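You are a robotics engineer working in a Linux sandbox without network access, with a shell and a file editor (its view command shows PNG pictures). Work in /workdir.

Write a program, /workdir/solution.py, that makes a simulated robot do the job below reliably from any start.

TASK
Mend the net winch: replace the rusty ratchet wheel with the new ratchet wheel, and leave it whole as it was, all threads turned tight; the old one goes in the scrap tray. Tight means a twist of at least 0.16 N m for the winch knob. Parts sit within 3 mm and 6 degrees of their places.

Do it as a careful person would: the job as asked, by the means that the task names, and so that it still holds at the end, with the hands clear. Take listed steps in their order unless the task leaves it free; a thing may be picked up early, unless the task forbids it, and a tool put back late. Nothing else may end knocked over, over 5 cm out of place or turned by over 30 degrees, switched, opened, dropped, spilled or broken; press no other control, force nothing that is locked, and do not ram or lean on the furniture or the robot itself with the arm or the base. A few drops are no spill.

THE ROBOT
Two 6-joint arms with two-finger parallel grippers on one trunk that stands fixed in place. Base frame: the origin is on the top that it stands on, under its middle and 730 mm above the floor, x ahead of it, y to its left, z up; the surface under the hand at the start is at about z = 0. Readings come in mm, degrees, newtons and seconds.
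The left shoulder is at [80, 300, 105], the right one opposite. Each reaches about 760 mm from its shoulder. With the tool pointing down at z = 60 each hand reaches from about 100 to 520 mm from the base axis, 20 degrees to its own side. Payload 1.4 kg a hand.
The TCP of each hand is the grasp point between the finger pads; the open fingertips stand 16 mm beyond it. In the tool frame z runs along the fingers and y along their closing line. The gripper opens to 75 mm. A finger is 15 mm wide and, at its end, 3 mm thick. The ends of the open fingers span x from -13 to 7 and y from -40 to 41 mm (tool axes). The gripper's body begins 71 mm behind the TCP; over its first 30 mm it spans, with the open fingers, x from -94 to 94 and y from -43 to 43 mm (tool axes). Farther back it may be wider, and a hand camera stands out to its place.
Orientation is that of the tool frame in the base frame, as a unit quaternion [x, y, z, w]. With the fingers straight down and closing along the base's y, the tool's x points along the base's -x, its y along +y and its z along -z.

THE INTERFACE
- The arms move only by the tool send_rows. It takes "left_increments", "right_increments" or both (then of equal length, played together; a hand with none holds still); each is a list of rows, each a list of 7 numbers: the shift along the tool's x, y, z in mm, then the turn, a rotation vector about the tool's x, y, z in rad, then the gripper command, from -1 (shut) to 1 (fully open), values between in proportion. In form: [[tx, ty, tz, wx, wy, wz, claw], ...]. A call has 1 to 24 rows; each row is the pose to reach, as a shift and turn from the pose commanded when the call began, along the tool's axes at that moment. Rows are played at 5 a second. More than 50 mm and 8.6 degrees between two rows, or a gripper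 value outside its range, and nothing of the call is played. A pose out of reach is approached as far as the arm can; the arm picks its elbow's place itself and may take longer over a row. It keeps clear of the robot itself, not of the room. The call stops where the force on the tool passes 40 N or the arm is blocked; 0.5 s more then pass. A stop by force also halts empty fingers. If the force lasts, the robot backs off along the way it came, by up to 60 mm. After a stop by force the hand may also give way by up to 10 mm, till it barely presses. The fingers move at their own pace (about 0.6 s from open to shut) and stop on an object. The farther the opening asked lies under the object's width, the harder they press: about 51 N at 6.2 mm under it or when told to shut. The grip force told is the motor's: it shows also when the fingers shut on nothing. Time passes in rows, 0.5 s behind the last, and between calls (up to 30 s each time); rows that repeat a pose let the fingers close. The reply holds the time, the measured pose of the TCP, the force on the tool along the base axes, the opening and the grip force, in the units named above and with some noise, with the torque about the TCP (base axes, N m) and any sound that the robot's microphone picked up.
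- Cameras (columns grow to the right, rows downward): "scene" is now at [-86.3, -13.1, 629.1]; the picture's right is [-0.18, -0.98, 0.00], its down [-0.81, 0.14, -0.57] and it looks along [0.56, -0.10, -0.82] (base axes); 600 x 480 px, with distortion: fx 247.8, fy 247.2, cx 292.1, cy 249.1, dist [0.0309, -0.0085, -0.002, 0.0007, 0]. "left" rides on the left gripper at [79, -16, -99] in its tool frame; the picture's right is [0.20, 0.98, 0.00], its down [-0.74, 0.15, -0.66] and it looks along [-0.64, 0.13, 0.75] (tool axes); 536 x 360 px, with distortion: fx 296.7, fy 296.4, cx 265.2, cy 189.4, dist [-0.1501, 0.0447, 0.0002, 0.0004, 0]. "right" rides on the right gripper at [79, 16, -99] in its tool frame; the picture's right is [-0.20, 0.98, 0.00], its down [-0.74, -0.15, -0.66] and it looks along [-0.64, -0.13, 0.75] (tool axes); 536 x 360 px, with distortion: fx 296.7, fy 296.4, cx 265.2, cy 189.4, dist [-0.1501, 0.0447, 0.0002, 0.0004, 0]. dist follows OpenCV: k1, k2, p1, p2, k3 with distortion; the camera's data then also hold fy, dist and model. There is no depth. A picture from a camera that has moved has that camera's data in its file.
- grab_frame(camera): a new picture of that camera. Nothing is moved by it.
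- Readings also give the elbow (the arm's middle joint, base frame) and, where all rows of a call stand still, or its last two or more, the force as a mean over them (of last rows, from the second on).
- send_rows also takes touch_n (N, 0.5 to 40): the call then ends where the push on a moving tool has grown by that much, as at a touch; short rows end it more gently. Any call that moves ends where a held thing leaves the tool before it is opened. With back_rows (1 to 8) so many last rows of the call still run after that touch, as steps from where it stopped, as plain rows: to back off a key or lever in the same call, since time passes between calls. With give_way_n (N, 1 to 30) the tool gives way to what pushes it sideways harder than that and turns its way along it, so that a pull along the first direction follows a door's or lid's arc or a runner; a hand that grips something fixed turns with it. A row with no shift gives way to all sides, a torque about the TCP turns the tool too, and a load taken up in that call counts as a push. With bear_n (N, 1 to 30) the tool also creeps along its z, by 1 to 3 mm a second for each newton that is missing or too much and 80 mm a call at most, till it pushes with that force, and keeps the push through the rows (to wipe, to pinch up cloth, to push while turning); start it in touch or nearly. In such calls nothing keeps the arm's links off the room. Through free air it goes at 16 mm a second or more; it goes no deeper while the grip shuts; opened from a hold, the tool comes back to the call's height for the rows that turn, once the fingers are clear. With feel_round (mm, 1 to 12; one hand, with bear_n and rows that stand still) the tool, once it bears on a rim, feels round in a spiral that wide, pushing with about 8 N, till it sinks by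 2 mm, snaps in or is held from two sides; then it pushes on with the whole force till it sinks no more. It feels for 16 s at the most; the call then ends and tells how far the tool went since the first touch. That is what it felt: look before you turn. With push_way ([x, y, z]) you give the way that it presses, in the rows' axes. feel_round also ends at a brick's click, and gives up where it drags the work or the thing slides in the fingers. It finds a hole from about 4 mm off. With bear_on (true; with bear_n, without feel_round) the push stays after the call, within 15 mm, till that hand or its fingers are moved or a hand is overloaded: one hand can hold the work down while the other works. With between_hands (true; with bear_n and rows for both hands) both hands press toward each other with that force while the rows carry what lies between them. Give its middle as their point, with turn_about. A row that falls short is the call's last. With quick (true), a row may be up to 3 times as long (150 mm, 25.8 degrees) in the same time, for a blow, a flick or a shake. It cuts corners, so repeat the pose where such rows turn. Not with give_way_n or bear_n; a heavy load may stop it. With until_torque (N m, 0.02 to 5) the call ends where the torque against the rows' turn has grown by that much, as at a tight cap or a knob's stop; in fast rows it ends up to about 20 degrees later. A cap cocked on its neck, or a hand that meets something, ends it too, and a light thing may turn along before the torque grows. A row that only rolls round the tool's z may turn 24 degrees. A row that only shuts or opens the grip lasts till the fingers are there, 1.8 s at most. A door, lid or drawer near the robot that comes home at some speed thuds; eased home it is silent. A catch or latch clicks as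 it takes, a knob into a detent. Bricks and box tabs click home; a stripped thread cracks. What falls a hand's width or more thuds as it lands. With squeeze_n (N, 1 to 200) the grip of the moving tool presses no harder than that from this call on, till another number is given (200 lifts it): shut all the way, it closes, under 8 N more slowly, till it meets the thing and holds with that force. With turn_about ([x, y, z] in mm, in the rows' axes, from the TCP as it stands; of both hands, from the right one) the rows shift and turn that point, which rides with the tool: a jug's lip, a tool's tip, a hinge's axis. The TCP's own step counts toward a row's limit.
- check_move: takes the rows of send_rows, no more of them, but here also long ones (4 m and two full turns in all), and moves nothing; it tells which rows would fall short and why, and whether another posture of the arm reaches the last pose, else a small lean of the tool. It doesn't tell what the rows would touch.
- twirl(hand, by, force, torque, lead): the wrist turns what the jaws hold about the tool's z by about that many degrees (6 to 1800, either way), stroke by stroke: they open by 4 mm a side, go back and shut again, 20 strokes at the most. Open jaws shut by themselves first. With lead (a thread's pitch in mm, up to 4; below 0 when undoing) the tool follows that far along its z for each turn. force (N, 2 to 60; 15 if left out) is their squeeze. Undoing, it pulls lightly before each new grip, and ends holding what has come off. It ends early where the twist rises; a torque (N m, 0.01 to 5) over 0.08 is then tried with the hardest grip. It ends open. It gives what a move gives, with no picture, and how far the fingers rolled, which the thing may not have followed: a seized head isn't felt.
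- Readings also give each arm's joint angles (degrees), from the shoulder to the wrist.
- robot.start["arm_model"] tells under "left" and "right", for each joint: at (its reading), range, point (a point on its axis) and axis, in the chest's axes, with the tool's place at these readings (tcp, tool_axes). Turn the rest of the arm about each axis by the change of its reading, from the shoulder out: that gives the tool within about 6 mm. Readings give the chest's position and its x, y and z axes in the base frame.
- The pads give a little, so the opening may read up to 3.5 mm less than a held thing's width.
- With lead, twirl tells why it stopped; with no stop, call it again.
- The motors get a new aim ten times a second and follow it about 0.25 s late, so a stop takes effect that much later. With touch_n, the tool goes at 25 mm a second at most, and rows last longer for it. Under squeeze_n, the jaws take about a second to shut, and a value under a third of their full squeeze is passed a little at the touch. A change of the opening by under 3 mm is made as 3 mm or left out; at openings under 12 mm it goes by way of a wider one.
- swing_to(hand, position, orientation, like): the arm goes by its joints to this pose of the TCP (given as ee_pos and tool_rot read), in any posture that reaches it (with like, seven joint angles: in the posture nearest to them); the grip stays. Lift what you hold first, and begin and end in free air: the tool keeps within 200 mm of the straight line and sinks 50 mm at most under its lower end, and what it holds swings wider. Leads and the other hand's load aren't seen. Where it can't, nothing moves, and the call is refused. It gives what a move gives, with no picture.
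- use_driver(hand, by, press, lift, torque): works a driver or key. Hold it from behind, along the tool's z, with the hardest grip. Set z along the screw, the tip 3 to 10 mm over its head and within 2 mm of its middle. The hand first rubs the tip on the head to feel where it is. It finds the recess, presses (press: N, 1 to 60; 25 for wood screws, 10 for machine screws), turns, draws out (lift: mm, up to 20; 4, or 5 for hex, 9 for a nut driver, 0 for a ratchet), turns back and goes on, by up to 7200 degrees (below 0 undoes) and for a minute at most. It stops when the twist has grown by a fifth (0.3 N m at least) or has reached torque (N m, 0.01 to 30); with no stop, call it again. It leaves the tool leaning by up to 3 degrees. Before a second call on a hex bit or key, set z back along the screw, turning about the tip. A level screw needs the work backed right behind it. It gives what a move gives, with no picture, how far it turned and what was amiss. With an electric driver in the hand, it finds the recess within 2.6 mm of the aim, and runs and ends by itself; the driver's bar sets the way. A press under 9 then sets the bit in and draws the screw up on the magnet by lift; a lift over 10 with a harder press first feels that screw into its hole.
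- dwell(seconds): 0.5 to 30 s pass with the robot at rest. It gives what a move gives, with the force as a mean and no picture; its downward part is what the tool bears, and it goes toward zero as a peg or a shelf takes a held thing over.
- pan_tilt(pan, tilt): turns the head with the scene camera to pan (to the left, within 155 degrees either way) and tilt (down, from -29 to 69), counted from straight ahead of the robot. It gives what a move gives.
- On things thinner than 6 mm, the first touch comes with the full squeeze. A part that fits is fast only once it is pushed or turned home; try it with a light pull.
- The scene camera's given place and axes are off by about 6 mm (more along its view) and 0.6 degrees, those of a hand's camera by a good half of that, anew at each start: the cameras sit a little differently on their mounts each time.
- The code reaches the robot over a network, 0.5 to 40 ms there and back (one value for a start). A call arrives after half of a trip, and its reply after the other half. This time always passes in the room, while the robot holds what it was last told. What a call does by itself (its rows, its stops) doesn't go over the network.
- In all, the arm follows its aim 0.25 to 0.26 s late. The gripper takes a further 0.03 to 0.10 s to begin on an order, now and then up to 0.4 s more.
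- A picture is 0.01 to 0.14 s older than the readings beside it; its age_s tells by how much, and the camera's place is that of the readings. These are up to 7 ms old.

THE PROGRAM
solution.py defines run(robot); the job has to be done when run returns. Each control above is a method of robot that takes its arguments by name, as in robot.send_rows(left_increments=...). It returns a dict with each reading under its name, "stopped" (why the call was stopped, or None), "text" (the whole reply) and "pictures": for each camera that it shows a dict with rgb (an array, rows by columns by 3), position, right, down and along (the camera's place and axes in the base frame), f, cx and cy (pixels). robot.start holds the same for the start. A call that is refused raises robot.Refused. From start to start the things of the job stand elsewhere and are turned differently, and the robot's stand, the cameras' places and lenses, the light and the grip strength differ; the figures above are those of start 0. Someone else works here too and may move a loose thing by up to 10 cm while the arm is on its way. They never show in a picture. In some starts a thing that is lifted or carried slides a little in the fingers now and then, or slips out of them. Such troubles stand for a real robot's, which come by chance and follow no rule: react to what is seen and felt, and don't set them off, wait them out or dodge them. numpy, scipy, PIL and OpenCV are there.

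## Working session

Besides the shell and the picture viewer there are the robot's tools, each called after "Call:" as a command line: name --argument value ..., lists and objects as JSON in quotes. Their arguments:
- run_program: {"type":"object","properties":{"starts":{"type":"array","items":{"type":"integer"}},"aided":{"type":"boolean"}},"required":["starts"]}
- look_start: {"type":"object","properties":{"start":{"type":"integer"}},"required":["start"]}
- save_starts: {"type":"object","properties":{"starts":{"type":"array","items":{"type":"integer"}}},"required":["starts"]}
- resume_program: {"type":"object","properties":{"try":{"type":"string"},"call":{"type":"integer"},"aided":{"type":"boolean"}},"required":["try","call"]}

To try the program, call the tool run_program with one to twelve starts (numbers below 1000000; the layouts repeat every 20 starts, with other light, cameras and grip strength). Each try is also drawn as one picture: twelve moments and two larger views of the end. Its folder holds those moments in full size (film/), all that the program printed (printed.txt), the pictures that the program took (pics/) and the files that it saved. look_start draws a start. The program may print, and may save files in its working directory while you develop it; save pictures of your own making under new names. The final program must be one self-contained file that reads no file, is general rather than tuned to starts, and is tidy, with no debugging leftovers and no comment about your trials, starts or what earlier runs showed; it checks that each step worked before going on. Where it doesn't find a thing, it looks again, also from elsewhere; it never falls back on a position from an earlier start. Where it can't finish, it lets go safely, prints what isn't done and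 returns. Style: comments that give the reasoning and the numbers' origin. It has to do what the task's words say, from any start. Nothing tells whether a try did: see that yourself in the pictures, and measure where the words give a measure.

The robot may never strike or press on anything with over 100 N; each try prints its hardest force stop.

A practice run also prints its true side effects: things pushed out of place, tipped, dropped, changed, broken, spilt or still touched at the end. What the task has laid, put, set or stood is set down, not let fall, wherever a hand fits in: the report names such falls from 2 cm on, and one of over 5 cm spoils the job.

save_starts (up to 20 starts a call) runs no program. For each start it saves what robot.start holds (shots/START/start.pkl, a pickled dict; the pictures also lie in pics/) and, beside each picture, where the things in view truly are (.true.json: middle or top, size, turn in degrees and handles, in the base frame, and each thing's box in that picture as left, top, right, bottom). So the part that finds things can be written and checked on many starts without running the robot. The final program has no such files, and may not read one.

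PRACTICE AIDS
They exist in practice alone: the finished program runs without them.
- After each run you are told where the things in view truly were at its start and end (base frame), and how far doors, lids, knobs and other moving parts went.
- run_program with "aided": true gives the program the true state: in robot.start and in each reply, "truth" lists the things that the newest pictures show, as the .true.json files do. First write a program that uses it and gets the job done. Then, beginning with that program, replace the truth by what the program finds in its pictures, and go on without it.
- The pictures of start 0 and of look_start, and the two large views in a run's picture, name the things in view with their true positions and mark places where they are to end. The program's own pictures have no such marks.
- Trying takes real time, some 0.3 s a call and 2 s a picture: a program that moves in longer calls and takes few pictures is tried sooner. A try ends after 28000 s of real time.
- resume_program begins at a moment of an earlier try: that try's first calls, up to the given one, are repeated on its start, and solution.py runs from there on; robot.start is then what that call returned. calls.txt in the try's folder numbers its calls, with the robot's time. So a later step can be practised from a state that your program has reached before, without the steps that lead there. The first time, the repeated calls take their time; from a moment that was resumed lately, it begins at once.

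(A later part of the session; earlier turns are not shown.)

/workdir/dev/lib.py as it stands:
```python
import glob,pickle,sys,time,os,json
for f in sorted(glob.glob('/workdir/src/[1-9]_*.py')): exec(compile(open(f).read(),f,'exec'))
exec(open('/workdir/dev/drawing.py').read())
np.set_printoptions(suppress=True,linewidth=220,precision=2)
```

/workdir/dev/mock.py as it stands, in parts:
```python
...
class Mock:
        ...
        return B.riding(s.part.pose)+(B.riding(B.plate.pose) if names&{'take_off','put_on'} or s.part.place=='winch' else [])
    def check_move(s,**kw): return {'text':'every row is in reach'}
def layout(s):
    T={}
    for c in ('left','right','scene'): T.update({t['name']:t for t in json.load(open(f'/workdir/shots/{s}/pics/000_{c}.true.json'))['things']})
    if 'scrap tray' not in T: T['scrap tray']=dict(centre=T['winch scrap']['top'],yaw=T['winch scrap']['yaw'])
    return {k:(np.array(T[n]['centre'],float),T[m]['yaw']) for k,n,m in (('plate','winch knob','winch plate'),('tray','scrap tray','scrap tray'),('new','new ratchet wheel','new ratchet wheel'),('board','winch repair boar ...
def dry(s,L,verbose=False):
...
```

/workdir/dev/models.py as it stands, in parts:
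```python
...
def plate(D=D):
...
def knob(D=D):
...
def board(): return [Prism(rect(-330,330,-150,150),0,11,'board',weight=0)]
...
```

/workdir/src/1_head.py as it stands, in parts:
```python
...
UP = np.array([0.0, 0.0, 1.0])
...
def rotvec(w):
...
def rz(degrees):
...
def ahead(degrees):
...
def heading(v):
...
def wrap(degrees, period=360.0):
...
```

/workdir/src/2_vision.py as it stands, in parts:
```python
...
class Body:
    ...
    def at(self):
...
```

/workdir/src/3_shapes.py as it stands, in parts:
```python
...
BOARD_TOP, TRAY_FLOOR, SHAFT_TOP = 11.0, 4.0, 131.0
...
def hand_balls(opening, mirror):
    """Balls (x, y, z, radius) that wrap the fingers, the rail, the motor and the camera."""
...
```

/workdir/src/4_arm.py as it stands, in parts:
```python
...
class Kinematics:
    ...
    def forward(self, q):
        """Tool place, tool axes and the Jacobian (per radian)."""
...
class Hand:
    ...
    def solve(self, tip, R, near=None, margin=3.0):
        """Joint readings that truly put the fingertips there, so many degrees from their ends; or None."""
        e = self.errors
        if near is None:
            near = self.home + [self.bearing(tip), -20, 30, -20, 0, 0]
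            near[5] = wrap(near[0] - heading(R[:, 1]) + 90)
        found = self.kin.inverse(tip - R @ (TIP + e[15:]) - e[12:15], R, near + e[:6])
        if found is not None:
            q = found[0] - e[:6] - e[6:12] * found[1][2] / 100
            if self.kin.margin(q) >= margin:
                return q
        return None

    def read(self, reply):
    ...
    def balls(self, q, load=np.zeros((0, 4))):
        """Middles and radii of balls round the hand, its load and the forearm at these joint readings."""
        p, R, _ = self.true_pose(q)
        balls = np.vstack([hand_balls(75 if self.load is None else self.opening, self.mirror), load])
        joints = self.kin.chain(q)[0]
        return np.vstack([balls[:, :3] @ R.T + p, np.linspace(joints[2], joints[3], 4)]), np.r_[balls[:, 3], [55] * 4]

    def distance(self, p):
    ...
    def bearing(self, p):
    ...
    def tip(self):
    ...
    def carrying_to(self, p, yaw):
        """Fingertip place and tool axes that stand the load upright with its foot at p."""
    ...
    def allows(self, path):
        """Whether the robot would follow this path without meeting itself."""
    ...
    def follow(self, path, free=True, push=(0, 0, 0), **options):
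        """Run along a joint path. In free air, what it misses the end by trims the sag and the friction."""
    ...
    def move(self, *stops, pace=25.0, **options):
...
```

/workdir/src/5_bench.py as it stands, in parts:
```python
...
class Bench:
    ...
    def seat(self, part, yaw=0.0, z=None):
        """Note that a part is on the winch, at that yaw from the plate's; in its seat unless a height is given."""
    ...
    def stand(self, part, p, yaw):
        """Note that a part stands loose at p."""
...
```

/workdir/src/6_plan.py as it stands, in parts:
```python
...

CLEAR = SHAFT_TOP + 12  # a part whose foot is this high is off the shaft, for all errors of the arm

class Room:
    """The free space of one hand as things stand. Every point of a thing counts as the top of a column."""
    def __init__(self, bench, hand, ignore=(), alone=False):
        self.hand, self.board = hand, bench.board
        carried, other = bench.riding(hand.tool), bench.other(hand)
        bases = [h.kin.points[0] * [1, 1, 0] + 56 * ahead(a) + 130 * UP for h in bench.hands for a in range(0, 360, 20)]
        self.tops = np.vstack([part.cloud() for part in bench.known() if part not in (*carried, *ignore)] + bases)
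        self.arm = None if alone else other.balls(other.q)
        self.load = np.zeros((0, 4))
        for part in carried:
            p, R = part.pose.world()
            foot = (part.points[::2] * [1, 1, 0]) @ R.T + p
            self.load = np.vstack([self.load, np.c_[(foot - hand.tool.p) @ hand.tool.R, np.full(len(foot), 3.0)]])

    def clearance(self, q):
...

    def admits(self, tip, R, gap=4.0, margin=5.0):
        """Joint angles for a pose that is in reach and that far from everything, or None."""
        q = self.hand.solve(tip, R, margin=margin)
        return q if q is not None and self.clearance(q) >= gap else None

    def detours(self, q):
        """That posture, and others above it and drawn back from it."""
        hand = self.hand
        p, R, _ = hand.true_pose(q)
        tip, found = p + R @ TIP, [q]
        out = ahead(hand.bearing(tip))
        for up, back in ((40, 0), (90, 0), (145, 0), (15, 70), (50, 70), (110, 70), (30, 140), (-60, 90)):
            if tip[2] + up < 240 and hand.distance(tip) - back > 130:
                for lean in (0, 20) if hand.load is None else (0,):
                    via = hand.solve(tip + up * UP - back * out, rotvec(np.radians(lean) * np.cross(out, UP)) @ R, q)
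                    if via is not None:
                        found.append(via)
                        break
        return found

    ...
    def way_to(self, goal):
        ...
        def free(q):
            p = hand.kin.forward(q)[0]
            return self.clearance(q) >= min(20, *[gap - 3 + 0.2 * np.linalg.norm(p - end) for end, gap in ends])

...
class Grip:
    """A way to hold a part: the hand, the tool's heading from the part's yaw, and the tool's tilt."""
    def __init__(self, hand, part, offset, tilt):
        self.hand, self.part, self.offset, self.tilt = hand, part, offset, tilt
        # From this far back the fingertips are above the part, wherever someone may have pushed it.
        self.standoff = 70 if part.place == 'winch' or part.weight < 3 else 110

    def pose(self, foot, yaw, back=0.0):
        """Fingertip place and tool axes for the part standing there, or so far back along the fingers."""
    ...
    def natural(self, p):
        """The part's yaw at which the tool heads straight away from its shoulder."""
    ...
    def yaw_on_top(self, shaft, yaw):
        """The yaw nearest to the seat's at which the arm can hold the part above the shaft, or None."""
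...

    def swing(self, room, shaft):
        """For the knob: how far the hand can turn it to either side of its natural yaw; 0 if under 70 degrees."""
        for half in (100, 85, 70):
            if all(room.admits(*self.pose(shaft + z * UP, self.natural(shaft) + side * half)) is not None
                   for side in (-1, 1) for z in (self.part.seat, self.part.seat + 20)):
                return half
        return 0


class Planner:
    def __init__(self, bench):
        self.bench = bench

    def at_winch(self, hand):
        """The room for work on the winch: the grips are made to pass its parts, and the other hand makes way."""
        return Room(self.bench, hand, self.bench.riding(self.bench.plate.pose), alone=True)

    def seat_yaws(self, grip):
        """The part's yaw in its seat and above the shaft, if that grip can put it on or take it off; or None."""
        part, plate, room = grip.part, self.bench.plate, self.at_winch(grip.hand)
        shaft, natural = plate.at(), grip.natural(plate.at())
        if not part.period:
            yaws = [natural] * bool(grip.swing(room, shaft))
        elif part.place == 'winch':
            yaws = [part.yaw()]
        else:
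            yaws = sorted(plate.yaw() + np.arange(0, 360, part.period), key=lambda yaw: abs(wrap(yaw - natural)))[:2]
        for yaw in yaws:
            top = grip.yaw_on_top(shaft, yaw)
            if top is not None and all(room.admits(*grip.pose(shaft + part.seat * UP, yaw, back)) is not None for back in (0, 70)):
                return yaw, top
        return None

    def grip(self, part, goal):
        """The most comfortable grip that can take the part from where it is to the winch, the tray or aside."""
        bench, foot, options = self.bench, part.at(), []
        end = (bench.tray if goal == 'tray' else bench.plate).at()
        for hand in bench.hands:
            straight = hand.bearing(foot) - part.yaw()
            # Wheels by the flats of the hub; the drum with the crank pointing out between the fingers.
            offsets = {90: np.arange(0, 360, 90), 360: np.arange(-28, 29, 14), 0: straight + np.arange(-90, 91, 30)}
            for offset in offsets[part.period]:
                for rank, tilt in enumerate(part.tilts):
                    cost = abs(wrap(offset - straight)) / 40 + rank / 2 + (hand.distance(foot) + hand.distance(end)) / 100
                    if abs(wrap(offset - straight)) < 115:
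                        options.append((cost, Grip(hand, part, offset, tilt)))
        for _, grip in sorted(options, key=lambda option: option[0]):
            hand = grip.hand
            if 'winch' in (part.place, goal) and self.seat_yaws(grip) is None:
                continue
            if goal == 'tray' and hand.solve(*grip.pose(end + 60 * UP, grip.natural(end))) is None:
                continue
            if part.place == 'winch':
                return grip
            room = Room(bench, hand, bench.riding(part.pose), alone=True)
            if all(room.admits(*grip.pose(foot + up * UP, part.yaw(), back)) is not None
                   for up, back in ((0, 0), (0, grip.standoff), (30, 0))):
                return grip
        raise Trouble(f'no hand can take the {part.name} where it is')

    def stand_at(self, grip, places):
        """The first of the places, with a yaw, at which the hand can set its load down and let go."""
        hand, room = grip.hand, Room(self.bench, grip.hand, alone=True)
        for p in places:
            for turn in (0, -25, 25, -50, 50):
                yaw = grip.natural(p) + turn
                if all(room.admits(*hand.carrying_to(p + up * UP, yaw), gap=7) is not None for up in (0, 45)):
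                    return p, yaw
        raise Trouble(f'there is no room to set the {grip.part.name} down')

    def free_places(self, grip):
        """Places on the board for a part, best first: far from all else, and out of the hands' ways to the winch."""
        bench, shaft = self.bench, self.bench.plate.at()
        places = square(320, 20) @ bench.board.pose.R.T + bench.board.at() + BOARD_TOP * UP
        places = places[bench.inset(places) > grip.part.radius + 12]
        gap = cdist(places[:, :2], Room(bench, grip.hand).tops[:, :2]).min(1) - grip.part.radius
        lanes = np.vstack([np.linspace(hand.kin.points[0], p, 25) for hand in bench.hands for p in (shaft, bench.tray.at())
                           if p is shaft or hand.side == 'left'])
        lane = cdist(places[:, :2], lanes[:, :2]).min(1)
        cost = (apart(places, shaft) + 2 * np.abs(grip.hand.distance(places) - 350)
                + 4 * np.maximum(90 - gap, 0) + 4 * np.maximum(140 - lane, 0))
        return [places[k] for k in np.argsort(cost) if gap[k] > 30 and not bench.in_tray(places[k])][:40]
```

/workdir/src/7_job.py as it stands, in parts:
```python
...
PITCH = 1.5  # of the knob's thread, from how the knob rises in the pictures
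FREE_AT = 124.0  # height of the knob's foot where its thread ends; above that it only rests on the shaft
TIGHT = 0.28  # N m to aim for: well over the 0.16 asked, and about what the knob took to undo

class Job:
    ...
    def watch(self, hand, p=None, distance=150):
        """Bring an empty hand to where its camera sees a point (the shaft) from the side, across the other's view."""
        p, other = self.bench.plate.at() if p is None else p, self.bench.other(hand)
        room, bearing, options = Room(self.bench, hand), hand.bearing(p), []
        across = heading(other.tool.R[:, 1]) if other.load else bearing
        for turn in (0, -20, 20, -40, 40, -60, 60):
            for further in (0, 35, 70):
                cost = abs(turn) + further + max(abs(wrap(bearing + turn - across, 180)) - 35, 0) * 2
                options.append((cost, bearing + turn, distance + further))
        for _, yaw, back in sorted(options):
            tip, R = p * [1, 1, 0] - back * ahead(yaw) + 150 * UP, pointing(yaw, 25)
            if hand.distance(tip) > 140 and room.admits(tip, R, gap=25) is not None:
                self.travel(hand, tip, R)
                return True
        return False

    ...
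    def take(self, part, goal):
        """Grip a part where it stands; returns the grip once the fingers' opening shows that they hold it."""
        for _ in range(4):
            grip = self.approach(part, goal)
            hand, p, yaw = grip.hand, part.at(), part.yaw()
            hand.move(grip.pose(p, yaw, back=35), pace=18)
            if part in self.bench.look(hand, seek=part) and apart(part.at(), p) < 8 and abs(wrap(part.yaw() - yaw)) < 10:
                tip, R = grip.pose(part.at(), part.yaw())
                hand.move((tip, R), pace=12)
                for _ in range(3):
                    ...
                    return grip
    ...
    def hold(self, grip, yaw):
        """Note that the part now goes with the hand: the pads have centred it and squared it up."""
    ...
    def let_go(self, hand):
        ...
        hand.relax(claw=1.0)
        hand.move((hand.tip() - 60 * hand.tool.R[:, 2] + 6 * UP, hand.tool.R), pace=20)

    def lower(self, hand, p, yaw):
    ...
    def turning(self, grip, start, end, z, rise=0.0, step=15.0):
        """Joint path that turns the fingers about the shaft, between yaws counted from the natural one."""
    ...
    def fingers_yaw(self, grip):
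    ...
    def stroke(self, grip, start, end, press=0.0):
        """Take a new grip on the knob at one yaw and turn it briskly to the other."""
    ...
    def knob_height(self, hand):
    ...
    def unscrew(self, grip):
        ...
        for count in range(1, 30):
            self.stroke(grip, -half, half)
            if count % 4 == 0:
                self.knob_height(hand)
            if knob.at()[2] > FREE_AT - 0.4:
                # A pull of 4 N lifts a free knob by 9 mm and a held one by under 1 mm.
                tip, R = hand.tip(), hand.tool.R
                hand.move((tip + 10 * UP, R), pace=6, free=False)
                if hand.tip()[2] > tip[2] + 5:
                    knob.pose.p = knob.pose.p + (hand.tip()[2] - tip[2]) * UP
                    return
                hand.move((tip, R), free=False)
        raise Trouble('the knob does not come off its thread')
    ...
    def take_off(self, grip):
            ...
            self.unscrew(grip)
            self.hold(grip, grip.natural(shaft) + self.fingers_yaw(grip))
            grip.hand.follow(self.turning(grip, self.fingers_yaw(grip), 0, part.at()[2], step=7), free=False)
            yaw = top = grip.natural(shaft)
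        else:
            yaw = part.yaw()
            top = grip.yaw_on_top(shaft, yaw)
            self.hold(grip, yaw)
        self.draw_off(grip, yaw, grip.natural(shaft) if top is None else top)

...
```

```bash
cd /workdir; python3 - <<'EOF'
s=open('src/6_plan.py').read()
old=s[s.index("    def swing(self, room, shaft):"):s.index("class Planner:")]
new='''    def swing(self, room, shaft):
        """For the knob: how far the hand can turn it to either side of its natural yaw; 0 if under 65 degrees."""
        for half in (100, 90, 80, 72, 65):
            if all(room.admits(*self.pose(shaft + (FREE_AT + 1) * UP, self.natural(shaft) + side * half), margin=3)
                   for side in (-1, 1)):
                return half
        return 0


'''
s=s.replace(old,new)
old=s[s.index("    def admits(self"):s.index("    def detours(self, q):")]
new='''    def admits(self, tip, R, gap=4.0, margin=5.0):
        """Whether a pose is in reach and that far from everything."""
        q = self.hand.solve(tip, R, margin=margin)
        return q is not None and self.clearance(q) >= gap

'''
s=s.replace(old,new)
s=s.replace('''            if top is not None and all(room.admits(*grip.pose(shaft + part.seat * UP, yaw, back)) is not None for back in (0, 70)):
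''','''            if top is not None and all(room.admits(*grip.pose(shaft + part.seat * UP, yaw, back), margin=3) for back in (0, grip.standoff)):
''')
s=s.replace('''            if all(room.admits(*grip.pose(foot + up * UP, part.yaw(), back)) is not None
                   for up, back in ((0, 0), (0, grip.standoff), (30, 0))):
''','''            if all(room.admits(*grip.pose(foot, part.yaw(), back)) for back in np.linspace(0, grip.standoff, 3)):
''')
s=s.replace('''                if all(room.admits(*hand.carrying_to(p + up * UP, yaw), gap=7) is not None for up in (0, 45)):
''','''                tip, R = hand.carrying_to(p, yaw)
                if all(room.admits(tip + away, R, gap=7) for away in (0, 45 * UP)) and empty.admits(tip - 60 * R[:, 2], R, gap=10):
''')
s=s.replace('''        hand, room = grip.hand, Room(self.bench, grip.hand, alone=True)
''','''        hand, room, empty = grip.hand, Room(self.bench, grip.hand, alone=True), Room(self.bench, grip.hand, alone=True)
        empty.load = empty.load[:0]
''')
s=s.replace("self.standoff = 70 if part.place == 'winch' or part.weight < 3 else 110","self.standoff = 110 if part.place == 'loose' and part.weight > 3 else 65 if part.period else 40")
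s=s.replace('''CLEAR = SHAFT_TOP + 12  #''','''FREE_AT = 124.0  # height of the knob's foot where its thread ends; above that it only rests on the shaft
CLEAR = SHAFT_TOP + 12  #''')
open('src/6_plan.py','w').write(s)
s=open('src/4_arm.py').read()
s=s.replace("hand_balls(75 if self.load is None else self.opening, self.mirror)","hand_balls(self.opening if len(load) else 75, self.mirror)")
open('src/4_arm.py','w').write(s)
s=open('src/7_job.py').read()
s=s.replace("FREE_AT = 124.0  # height of the knob's foot where its thread ends; above that it only rests on the shaft\n","")
s=s.replace("room.admits(tip, R, gap=25) is not None:","room.admits(tip, R, gap=25):")
s=s.replace('''        hand.move((hand.tip() - 60 * hand.tool.R[:, 2] + 6 * UP, hand.tool.R), pace=20)
''','''        tip, R = hand.tip(), hand.tool.R
        for back in (60, 45, 30, 20, 12):
            if hand.solve(tip - back * R[:, 2], R, hand.q, margin=0.5) is not None:
                hand.move((tip - back * R[:, 2], R), pace=20)
                return
''')
s=s.replace('''            self.stroke(grip, -half, half)
            if count % 4 == 0:
                self.knob_height(hand)
            if knob.at()[2] > FREE_AT - 0.4:
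''','''            # The last stroke ends at the natural yaw, where the arm has the height to lift the knob.
            last = (FREE_AT - knob.at()[2]) * 360 / PITCH < half
            self.stroke(grip, -half, 0 if last else half)
            if count % 4 == 0:
                self.knob_height(hand)
            if last:
''')
s=s.replace('''            self.hold(grip, grip.natural(shaft) + self.fingers_yaw(grip))
            grip.hand.follow(self.turning(grip, self.fingers_yaw(grip), 0, part.at()[2], step=7), free=False)
            yaw = top = grip.natural(shaft)
        else:
            yaw = part.yaw()
            top = grip.yaw_on_top(shaft, yaw)
            self.hold(grip, yaw)
''','''        yaw = part.yaw() if part.period else grip.natural(shaft)
        top = grip.yaw_on_top(shaft, yaw)
        self.hold(grip, yaw)
''')
s=s.replace("hand.move(grip.pose(p, yaw, back=35), pace=18)","hand.move(grip.pose(p, yaw, back=35 if part.period else 20), pace=18)")
open('src/7_job.py','w').write(s)
EOF
python3 dev/mock.py
```

```text
0 ok 291s 127 calls 46 pics cpu 4 (9.0, 35, 'right', 'knob', 'carry>set_do>low>move>follow>') 
     | knob>a R t12 [ 399 -219] 100s | drum>a L t36 [432 162] 18s | rust>t L t27  15s eyes136 | new >w R t27  26s eyes120 | drum>w L t36  27s eyes104 | knob>w R t12  99s
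1 ok 288s 124 calls 45 pics cpu 4 (9.0, 34, 'right', 'knob', 'carry>set_do>low>move>follow>') 
     | knob>a R t12 [ 408 -265] 98s | drum>a L t36 [388  35] 19s | rust>t R t27  20s eyes138 | new >w R t27  24s eyes115 | drum>w L t36  26s eyes101 | knob>w R t12  95s
2 ok 285s 114 calls 49 pics cpu 4 (9.0, 29, 'right', 'knob', 'carry>set_do>low>move>follow>') 
     | knob>a R t30 [ 377 -121] 99s | drum>a L t36 [437 199] 18s | rust>t L t27  16s eyes68 | new >w R t27  25s eyes127 | drum>w L t36  27s eyes93 | knob>w R t30  94s
3 ok 283s 114 calls 49 pics cpu 4 (9.0, 29, 'right', 'knob', 'carry>set_do>low>move>follow>') 
     | knob>a R t24 [ 391 -150] 100s | drum>a L t36 [441 148] 18s | rust>t L t27  16s eyes58 | new >w R t27  24s eyes121 | drum>w L t36  26s eyes97 | knob>w R t24  94s
4 ok 284s 115 calls 49 pics cpu 4 (7.2, 40, 'left', 'drum', 'carry>set_do>low>move>follow>') 
     | knob>a R t24 [ 377 -148] 99s | drum>a L t36 [432 153] 18s | rust>t L t27  15s eyes85 | new >w R t27  26s eyes124 | drum>w L t36  26s eyes99 | knob>w R t24  94s
5 ok 272s 108 calls 46 pics cpu 4 (9.0, 25, 'right', 'knob', 'carry>set_do>low>move>follow>') 
     | knob>a R t12 [ 419 -258] 90s | drum>a L t36 [433 103] 18s | rust>t L t27  15s eyes126 | new >w R t27  25s eyes77 | drum>w L t36  26s eyes107 | knob>w R t12  91s
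6 ok 282s 114 calls 49 pics cpu 4 (7.3, 40, 'left', 'drum', 'carry>set_do>low>move>follow>') 
     | knob>a R t18 [ 398 -219] 99s | drum>a L t36 [438 141] 18s | rust>t L t27  15s eyes84 | new >w R t27  26s eyes117 | drum>w L t36  25s eyes91 | knob>w R t18  94s
7 ok 283s 112 calls 48 pics cpu 4 (9.0, 27, 'right', 'knob', 'carry>set_do>low>move>follow>') 
     | knob>a R t18 [ 405 -130] 96s | drum>a L t36 [424 130] 18s | rust>t L t27  16s eyes126 | new >w R t27  26s eyes113 | drum>w L t36  27s eyes107 | knob>w R t18  94s
8 FAIL no hand can take the drum where it is 99s 31 calls 9 pics cpu 1 (9.0, 29, 'right', 'knob', 'carry>set_do>low>move>follow>') 
     | knob>a R t24 [ 398 -215] 99s
9 FAIL no hand can take the new wheel where it is 133s 57 calls 18 pics cpu 2 (9.0, 34, 'right', 'knob', 'carry>set_do>low>move>follow>') 
     | knob>a R t12 [ 398 -205] 98s | drum>a L t36 [418 -45] 18s | rust>t L t27  16s
10 ok 285s 112 calls 48 pics cpu 4 (9.0, 27, 'right', 'knob', 'carry>set_do>low>move>follow>') 
     | knob>a R t12 [ 393 -161] 97s | drum>a L t36 [429 120] 19s | rust>t L t27  15s eyes128 | new >w R t27  27s eyes130 | drum>w L t36  26s eyes105 | knob>w R t12  95s
11 ok 282s 112 calls 48 pics cpu 4 (9.0, 27, 'right', 'knob', 'carry>set_do>low>move>follow>') 
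     | knob>a R t18 [ 384 -166] 97s | drum>a L t36 [445 131] 19s | rust>t L t27  15s eyes130 | new >w R t27  24s eyes119 | drum>w L t36  26s eyes97 | knob>w R t18  96s
12 ok 291s 127 calls 46 pics cpu 4 (9.0, 35, 'right', 'knob', 'carry>set_do>low>move>follow>') 
     | knob>a R t12 [ 367 -130] 99s | drum>a L t36 [387  50] 19s | rust>t L t27  16s eyes141 | new >w R t27  26s eyes133 | drum>w L t36  26s eyes122 | knob>w R t12  99s
13 ok 279s 114 calls 49 pics cpu 4 (9.0, 29, 'right', 'knob', 'carry>set_do>low>move>follow>') 
     | knob>a R t30 [ 373 -146] 99s | drum>a L t36 [439 173] 18s | rust>t L t27  15s eyes67 | new >w R t27  25s eyes87 | drum>w L t36  25s eyes93 | knob>w R t30  92s
14 FAIL the right hand has no free way to [444. -62.  57.] 107s 41 calls 11 pics cpu 1 (9.0, 34, 'right', 'knob', 'carry>set_do>low>move>follow>') 
     | knob>a R t12 [ 411 -309] 98s
15 ok 285s 124 calls 45 pics cpu 4 (9.0, 34, 'right', 'knob', 'carry>set_do>low>move>follow>') 
     | knob>a R t12 [ 402 -345] 98s | drum>a L t36 [389  35] 18s | rust>t L t27  18s eyes55 | new >w R t27  25s eyes119 | drum>w L t36  24s eyes91 | knob>w R t12  96s
16 ok 275s 108 calls 46 pics cpu 4 (9.0, 25, 'right', 'knob', 'carry>set_do>low>move>follow>') 
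     | knob>a R t12 [ 405 -179] 92s | drum>a L t36 [441 140] 18s | rust>t L t27  15s eyes134 | new >w R t27  25s eyes123 | drum>w L t36  26s eyes105 | knob>w R t12  92s
17 ok 284s 114 calls 49 pics cpu 4 (9.0, 29, 'right', 'knob', 'carry>set_do>low>move>follow>') 
     | knob>a R t30 [ 359 -134] 99s | drum>a L t36 [436 203] 18s | rust>t L t27  15s eyes128 | new >w R t27  26s eyes119 | drum>w L t36  26s eyes95 | knob>w R t30  94s
18 FAIL no hand can take the drum where it is 99s 31 calls 9 pics cpu 1 (9.0, 29, 'right', 'knob', 'carry>set_do>low>move>follow>') 
     | knob>a R t30 [ 397 -165] 99s
19 FAIL no hand can take the drum where it is 99s 31 calls 9 pics cpu 1 (9.0, 29, 'right', 'knob', 'carry>set_do>low>move>follow>') 
     | knob>a R t18 [ 398 -223] 99s
```

```bash
cd /workdir; cat > dev/s5.py <<'EOF'
import sys; a=sys.argv; sys.argv=['x']; __name__='m'
exec(open('/workdir/dev/mock.py').read())
def setup(s):
    st=pickle.load(open(f'/workdir/shots/{s}/start.pkl','rb')); rb=Mock(st); job=rb.job=Job(rb); B=job.bench; L=layout(s)
    B.board.pose.p,B.board.pose.R=L['board'][0]*[1,1,0],rz(L['board'][1]+90)
    for p in (B.old,B.drum,B.crank,B.knob): B.seat(p)
    for k in ('plate','tray','new'): B.stand(getattr(B,k),*L[k])
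    return job,B
for s in (8,18,19):
    job,B=setup(s); h=B.hands[0]; sh=B.plate.at(); print(s,sh,B.plate.yaw(),h.bearing(sh))
    for t in (36,42):
        g=Grip(h,B.drum,28,t); room=job.planner.at_winch(h)
        for z,b in ((41,0),(41,65),(66,0)):
            q=h.solve(*g.pose(sh+z*UP,B.plate.yaw(),b),margin=-40); print('  ',t,z,b,q,q is not None and room.clearance(q))
job,B=setup(9); h=B.hands[1]; sh=B.plate.at()
g=Grip(h,B.new,180,27); room=Room(B,h,[B.new],alone=True); print(job.planner.seat_yaws(g))
for b in (0,32,65):
    q=h.solve(*g.pose(B.new.at(),B.new.yaw(),b),margin=-40); print(q,room.clearance(q))
EOF
python3 dev/s5.py
```

```text
8 [377. -11.   0.] -133.0 -44.43435940717918
   36 41 0 None False
   36 41 65 None False
   36 66 0 None False
   42 41 0 None False
   42 41 65 None False
   42 66 0 None False
18 [385.  37.   0.] -144.0 -39.00012435893405
   36 41 0 None False
   36 41 65 None False
   36 66 0 None False
   42 41 0 None False
   42 41 65 None False
   42 66 0 None False
19 [381. -23.   0.] -137.0 -45.17793663141039
   36 41 0 None False
   36 41 65 None False
   36 66 0 None False
   42 41 0 None False
   42 41 65 None False
   42 66 0 None False
(np.float64(-89.0), np.float64(-89.0))
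[-31.91 -29.32 145.95  60.78  63.12 -84.29] -12.75607570423049
[-37.87 -29.7  139.54  70.6   63.01 -90.97] -11.406780966951391
[-43.99 -28.8  132.45  79.91  63.22 -97.84] 12.712912013572705
```

```bash
cd /workdir; cat >> dev/s5.py <<'EOF'
job,B=setup(8); h=B.hands[0]; sh=B.plate.at(); g=Grip(h,B.drum,28,36)
q=None
for d in range(0,-80,-10):
    tip,R=g.pose(sh+41*UP,h.bearing(sh)+d-28); q=h.solve(tip,R,q,margin=-40); print(d,q,h.solve(tip,R,margin=-40) is not None)
    if q is None: break
print(h.kin.points,h.kin.tcp,h.home)
EOF
python3 dev/s5.py | tail -18
```

```text
(np.float64(-89.0), np.float64(-89.0))
[-31.91 -29.32 145.95  60.78  63.12 -84.29] -12.75607570423049
[-37.87 -29.7  139.54  70.6   63.01 -90.97] -11.406780966951391
[-43.99 -28.8  132.45  79.91  63.22 -97.84] 12.712912013572705
0 [ 44.43  16.16 101.    26.85  89.99  -0.  ] True
-10 [ 42.83  16.49 100.47  27.61  83.2   -9.44] True
-20 [ 41.3   17.49  98.86  29.91  76.64 -19.07] True
-30 [ 39.91  19.17  96.16  33.77  70.53 -29.1 ] True
-40 [ 38.72  21.55  92.33  39.24  65.11 -39.68] True
-50 [ 37.76  24.64  87.32  46.29  60.58 -50.91] False
-60 [ 37.06  28.46  81.12  54.82  57.13 -62.76] False
-70 [ 36.62  33.01  73.71  64.58  54.92 -75.06] False
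[[ 59.9 299.9  64.2]
 [ 79.9 299.7 105.1]
 [192.9 298.6 343.7]
 [444.9 296.2 353.8]
 [483.6 295.9 279.4]
 [443.7 295.7 244.5]] [398.3 293.7 114. ] [ 0.57 25.3  76.23 79.04 89.19  0.79]
```

```bash
cd /workdir; python3 - <<'EOF'
s=open('src/4_arm.py').read()
s=s.replace('''            near = self.home + [self.bearing(tip), -20, 30, -20, 0, 0]
            near[5] = wrap(near[0] - heading(R[:, 1]) + 90)
''','''            roll = wrap(self.bearing(tip) - heading(R[:, 1]) + 90)
            near = self.home + [self.mirror * self.bearing(tip), -20, 30, -20, 0, self.mirror * roll]
''')
open('src/4_arm.py','w').write(s)
s=open('src/6_plan.py').read()
s=s.replace("+ 56 * ahead(a) +","+ 35 * ahead(a) +")
s=s.replace('''            if all(room.admits(*grip.pose(foot, part.yaw(), back)) for back in np.linspace(0, grip.standoff, 3)):
''','''            poses = [grip.pose(foot, part.yaw(), back) for back in np.linspace(grip.standoff, 0, 3)]
            if all(room.admits(*pose) for pose in poses) and hand.allows([hand.solve(*pose) for pose in poses]):
''')
open('src/6_plan.py','w').write(s)
s=open('dev/mock.py').read()
s=s.replace("    def check_move(s,**kw): return {'text':'every row is in reach'}","""    def check_move(s,**kw):
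        (k,rows),=kw.items(); h=s.job.bench.hands[k[0]=='r']; p0,R0,_=h.kin.forward(h.aim)
        for r in rows:
            c=p0+R0@r[:3]+R0@rotvec(r[3:6])@[86,16*h.mirror,-104]
            if h.distance(c)<85 and c[2]<160: return {'text':'short'}
        return {'text':'every row is in reach'}""")
open('dev/mock.py','w').write(s)
EOF
python3 dev/mock.py 2>&1 | cut -c1-230
```

```text
0 ok 292s 127 calls 46 pics cpu 4 (9.0, 35, 'right', 'knob', 'carry>set_do>low>move>follow>') 
     | knob>a R t12 [ 399 -219] 100s | drum>a L t36 [432 162] 19s | rust>t L t27  17s eyes136 | new >w R t27  25s eyes120 | drum>w L t36  27s eyes104 | knob>w R t12  99s
1 ok 286s 124 calls 45 pics cpu 4 (9.0, 34, 'right', 'knob', 'carry>set_do>low>move>follow>') 
     | knob>a R t12 [ 408 -265] 98s | drum>a L t36 [388  35] 18s | rust>t L t27  16s eyes138 | new >w R t27  26s eyes115 | drum>w L t36  26s eyes101 | knob>w R t12  95s
2 ok 270s 106 calls 46 pics cpu 3 (9.0, 25, 'left', 'knob', 'carry>set_do>low>move>follow>') 
     | knob>a L t12 [457 199] 92s | drum>a L t36 [437 299] 15s | rust>t L t27  17s eyes68 | new >w R t27  27s eyes127 | drum>w L t36  28s eyes93 | knob>w L t12  89s
3 ok 285s 125 calls 46 pics cpu 4 (9.0, 35, 'left', 'knob', 'carry>set_do>low>move>follow>') 
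     | knob>a L t12 [461 148] 100s | drum>a L t36 [445 248] 14s | rust>t L t27  16s eyes58 | new >w R t27  29s eyes121 | drum>w L t36  26s eyes97 | knob>w L t12  97s
4 ok 279s 125 calls 46 pics cpu 4 (9.0, 35, 'left', 'knob', 'carry>set_do>low>move>follow>') 
     | knob>a L t12 [432 153] 99s | drum>a L t36 [429 272] 14s | rust>t L t27  15s eyes85 | new >w R t27  26s eyes76 | drum>w L t36  26s eyes99 | knob>w L t12  96s
5 ok 269s 106 calls 46 pics cpu 4 (7.9, 34, 'left', 'drum', 'carry>set_do>low>move>follow>') 
     | knob>a L t12 [433 103] 92s | drum>a L t36 [430 223] 15s | rust>t L t27  15s eyes126 | new >w R t27  27s eyes77 | drum>w L t36  27s eyes107 | knob>w L t12  91s
6 ok 276s 113 calls 49 pics cpu 4 (9.0, 29, 'left', 'knob', 'carry>set_do>low>move>follow>') 
     | knob>a L t18 [458 141] 99s | drum>a L t36 [438 261] 15s | rust>t L t27  15s eyes84 | new >w R t27  25s eyes69 | drum>w L t36  26s eyes91 | knob>w L t18  94s
7 ok 282s 122 calls 45 pics cpu 4 (9.0, 34, 'left', 'knob', 'carry>set_do>low>move>follow>') 
     | knob>a L t12 [424 130] 98s | drum>a L t36 [432 249] 14s | rust>t L t27  17s eyes126 | new >w R t27  28s eyes113 | drum>w L t36  27s eyes107 | knob>w L t12  94s
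8 FAIL the left hand has no free way to [447. 141.  57.] 112s 38 calls 13 pics cpu 1 (9.0, 29, 'right', 'knob', 'carry>set_do>low>move>follow>') 
     | knob>a R t24 [ 398 -215] 99s
9 ok 287s 124 calls 45 pics cpu 3 (4.6, 61, 'right', 'new wheel', 'c>carry>take>move>follow>') 
     | knob>a R t12 [ 398 -205] 98s | drum>a L t36 [418 -45] 18s | rust>t L t27  16s eyes134 | new >w R t27  25s eyes132 | drum>w L t36  27s eyes113 | knob>w R t12  95s
10 ok 281s 125 calls 46 pics cpu 3 (8.9, 44, 'left', 'drum', 'carry>set_do>low>move>follow>') 
     | knob>a L t12 [448 160] 99s | drum>a L t36 [426 260] 15s | rust>t L t27  16s eyes128 | new >w R t27  27s eyes130 | drum>w L t36  27s eyes105 | knob>w L t12  95s
11 ok 278s 110 calls 48 pics cpu 4 (8.9, 36, 'left', 'drum', 'carry>set_do>low>move>follow>') 
     | knob>a L t12 [465 129] 96s | drum>a L t36 [452 231] 15s | rust>t L t27  16s eyes130 | new >w R t27  28s eyes119 | drum>w L t36  27s eyes97 | knob>w L t12  94s
12 ok 292s 127 calls 46 pics cpu 4 (9.0, 35, 'right', 'knob', 'carry>set_do>low>move>follow>') 
     | knob>a R t12 [ 367 -130] 99s | drum>a L t36 [387  50] 18s | rust>t L t27  17s eyes121 | new >w R t27  25s eyes133 | drum>w L t36  27s eyes122 | knob>w R t12  99s
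13 ok 281s 125 calls 46 pics cpu 4 (9.0, 35, 'left', 'knob', 'carry>set_do>low>move>follow>') 
     | knob>a L t12 [459 193] 100s | drum>a L t36 [441 293] 15s | rust>t L t27  16s eyes67 | new >w R t27  28s eyes87 | drum>w L t36  26s eyes93 | knob>w L t12  95s
14 FAIL the right hand has no free way to [444. -62.  57.] 107s 41 calls 11 pics cpu 1 (9.0, 34, 'right', 'knob', 'carry>set_do>low>move>follow>') 
     | knob>a R t12 [ 411 -309] 98s
15 ok 283s 124 calls 45 pics cpu 3 (9.0, 34, 'right', 'knob', 'carry>set_do>low>move>follow>') 
     | knob>a R t12 [ 402 -345] 98s | drum>a L t36 [389  35] 18s | rust>t L t27  17s eyes55 | new >w R t27  25s eyes119 | drum>w L t36  24s eyes91 | knob>w R t12  96s
16 ok 275s 108 calls 46 pics cpu 4 (9.0, 25, 'right', 'knob', 'carry>set_do>low>move>follow>') 
     | knob>a R t12 [ 405 -179] 92s | drum>a L t36 [441 140] 18s | rust>t L t27  15s eyes134 | new >w R t27  25s eyes123 | drum>w L t36  26s eyes105 | knob>w R t12  92s
17 ok 280s 125 calls 46 pics cpu 4 (8.9, 44, 'left', 'drum', 'carry>set_do>low>move>follow>') 
     | knob>a L t12 [456 201] 100s | drum>a L t36 [ 359 -134] 14s | rust>t L t27  16s eyes128 | new >w R t27  26s eyes119 | drum>w L t36  27s eyes95 | knob>w L t12  95s
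18 FAIL no hand can take the drum where it is 99s 31 calls 9 pics cpu 1 (9.0, 29, 'left', 'knob', 'carry>set_do>low>move>follow>') 
     | knob>a L t18 [463 211] 99s
19 FAIL no hand can take the drum where it is 158s 67 calls 27 pics cpu 2 (8.9, 40, 'left', 'drum', 'carry>set_do>low>move>follow>') 
     | knob>a R t18 [ 398 -223] 99s | drum>a L t36 [438 137] 20s | rust>t L t27  15s eyes88 | new >w R t27  25s
```

```bash
cd /workdir; python3 - <<'EOF'
s=open('src/6_plan.py').read()
s=s.replace("foot = (part.points[::2] * [1, 1, 0]) @ R.T + p","foot = np.vstack([part.points[::2] * [1, 1, 0], 0 * UP]) @ R.T + p")
s=s.replace("gap - 3 + 0.2 * np","gap - 3 + 0.1 * np")
s=s.replace("360: np.arange(-28, 29, 14)","360: np.arange(-36, 37, 12)")
s=s.replace("""                    if abs(wrap(offset - straight)) < 115:
                        options.append((cost, Grip(hand, part, offset, tilt)))""","""                    if abs(wrap(offset - straight)) < 115:
                        options.append((cost + (part.period == 360 and abs(offset) > 30), Grip(hand, part, offset, tilt)))""")
s=s.replace("""        return [places[k] for k""","""        if grip.part is bench.knob:
            cost += 3 * np.maximum(places[:, 1] - shaft[1], 0)  # the left side is kept for the drum
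        return [places[k] for k""")
open('src/6_plan.py','w').write(s)
EOF
python3 dev/s5.py | head -21;  python3 dev/mock.py 8 14 18 19 2 4 2>&1 | grep -v '^ *\(File\|\^\|~\)' | cut -c1-230
```

```text
8 [377. -11.   0.] -133.0 -44.43435940717918
   36 41 0 [ 37.03  28.7   80.74  55.33  56.98 -63.44] 57.31100134552325
   36 41 65 [ 32.    26.55  71.74  69.72  55.79 -69.3 ] 74.09891804790254
   36 66 0 [ 37.03  28.39  75.5   60.87  56.98 -63.44] 77.0886644181295
   42 41 0 [ 35.03  27.12  85.05  50.7   51.04 -63.88] 45.56970187916434
   42 41 65 [ 29.15  24.83  77.03  65.74  49.54 -71.27] 68.90344822883753
   42 66 0 [ 35.03  26.54  80.19  56.14  51.04 -63.88] 66.7046920167455
18 [385.  37.   0.] -144.0 -39.00012435893405
   36 41 0 [ 30.54  30.23  77.83  68.65  54.12 -84.4 ] 54.50275426936744
   36 41 65 [ 25.17  31.72  63.53  85.35  54.   -91.03] 53.32961835783232
   36 66 0 [ 30.54  30.07  72.39  74.25  54.12 -84.4 ] 60.75578831527292
   42 41 0 [ 28.37  30.54  79.14  68.2   48.04 -86.82] 50.994487764853176
   42 41 65 [ 22.26  32.5   65.12  85.75  48.1  -95.04] 46.77769512620097
   42 66 0 [ 28.37  30.2   73.96  73.71  48.04 -86.82] 57.24449119606112
19 [381. -23.   0.] -137.0 -45.17793663141039
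   36 41 0 [ 37.81  32.79  74.27  59.75  56.19 -67.17] 64.15831661438534
   36 41 65 [ 32.88  31.66  63.86  74.59  55.21 -73.01] 66.79458438922529
   36 66 0 [ 37.81  32.74  68.68  65.4   56.19 -67.17] 72.34171224054188
   42 41 0 [ 35.84  31.36  78.4   55.62  50.17 -67.84] 55.16019081350342
   42 41 65 [ 30.1   30.09  69.06  71.01  48.96 -75.21] 60.816129733524576
   42 66 0 [ 35.84  31.01  73.24  61.12  50.17 -67.84] 69.15953057751128
8 ok 283s 114 calls 49 pics cpu 4 (8.8, 40, 'left', 'drum', 'carry>set_do>low>move>follow>') 
     | knob>a R t24 [ 398 -215] 99s | drum>a L t36 [438 145] 20s | rust>t L t27  15s eyes91 | new >w R t27  23s eyes119 | drum>w L t36  27s eyes87 | knob>w R t24  95s
14 ok 283s 121 calls 44 pics cpu 4 (9.0, 34, 'right', 'knob', 'carry>set_do>low>move>follow>') 
     | knob>a R t12 [ 411 -309] 98s | drum>a R t36 [439 -69] 17s | rust>t R t27  15s eyes96 | new >w R t27  24s eyes62 | drum>w R t36  28s eyes97 | knob>w R t12  94s
Traceback (most recent call last):
Trouble: no hand can take the drum where it is
18 FAIL no hand can take the drum where it is 155s 66 calls 27 pics cpu 2 (8.8, 38, 'left', 'drum', 'carry>set_do>low>move>follow>') 
     | knob>a L t18 [210  28] 98s | drum>a L t36 [441 193] 16s | rust>t L t27  15s eyes75 | new >w R t27  26s
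19 ok 285s 114 calls 49 pics cpu 4 (8.8, 40, 'left', 'drum', 'carry>set_do>low>move>follow>') 
     | knob>a R t18 [ 398 -223] 99s | drum>a L t36 [438 137] 20s | rust>t L t27  15s eyes88 | new >w R t27  25s eyes122 | drum>w L t36  26s eyes86 | knob>w R t18  95s
2 ok 266s 106 calls 46 pics cpu 3 (9.0, 25, 'left', 'knob', 'carry>set_do>low>move>follow>') 
     | knob>a L t12 [217  39] 91s | drum>a L t36 [437 199] 14s | rust>t L t27  17s eyes68 | new >w R t27  27s eyes131 | drum>w L t36  27s eyes93 | knob>w L t12  88s
4 ok 277s 125 calls 46 pics cpu 3 (9.0, 35, 'left', 'knob', 'carry>set_do>low>move>follow>') 
     | knob>a L t12 [452 133] 99s | drum>a L t36 [430 252] 14s | rust>t L t27  15s eyes85 | new >w R t27  26s eyes80 | drum>w L t36  26s eyes99 | knob>w L t12  95s
```

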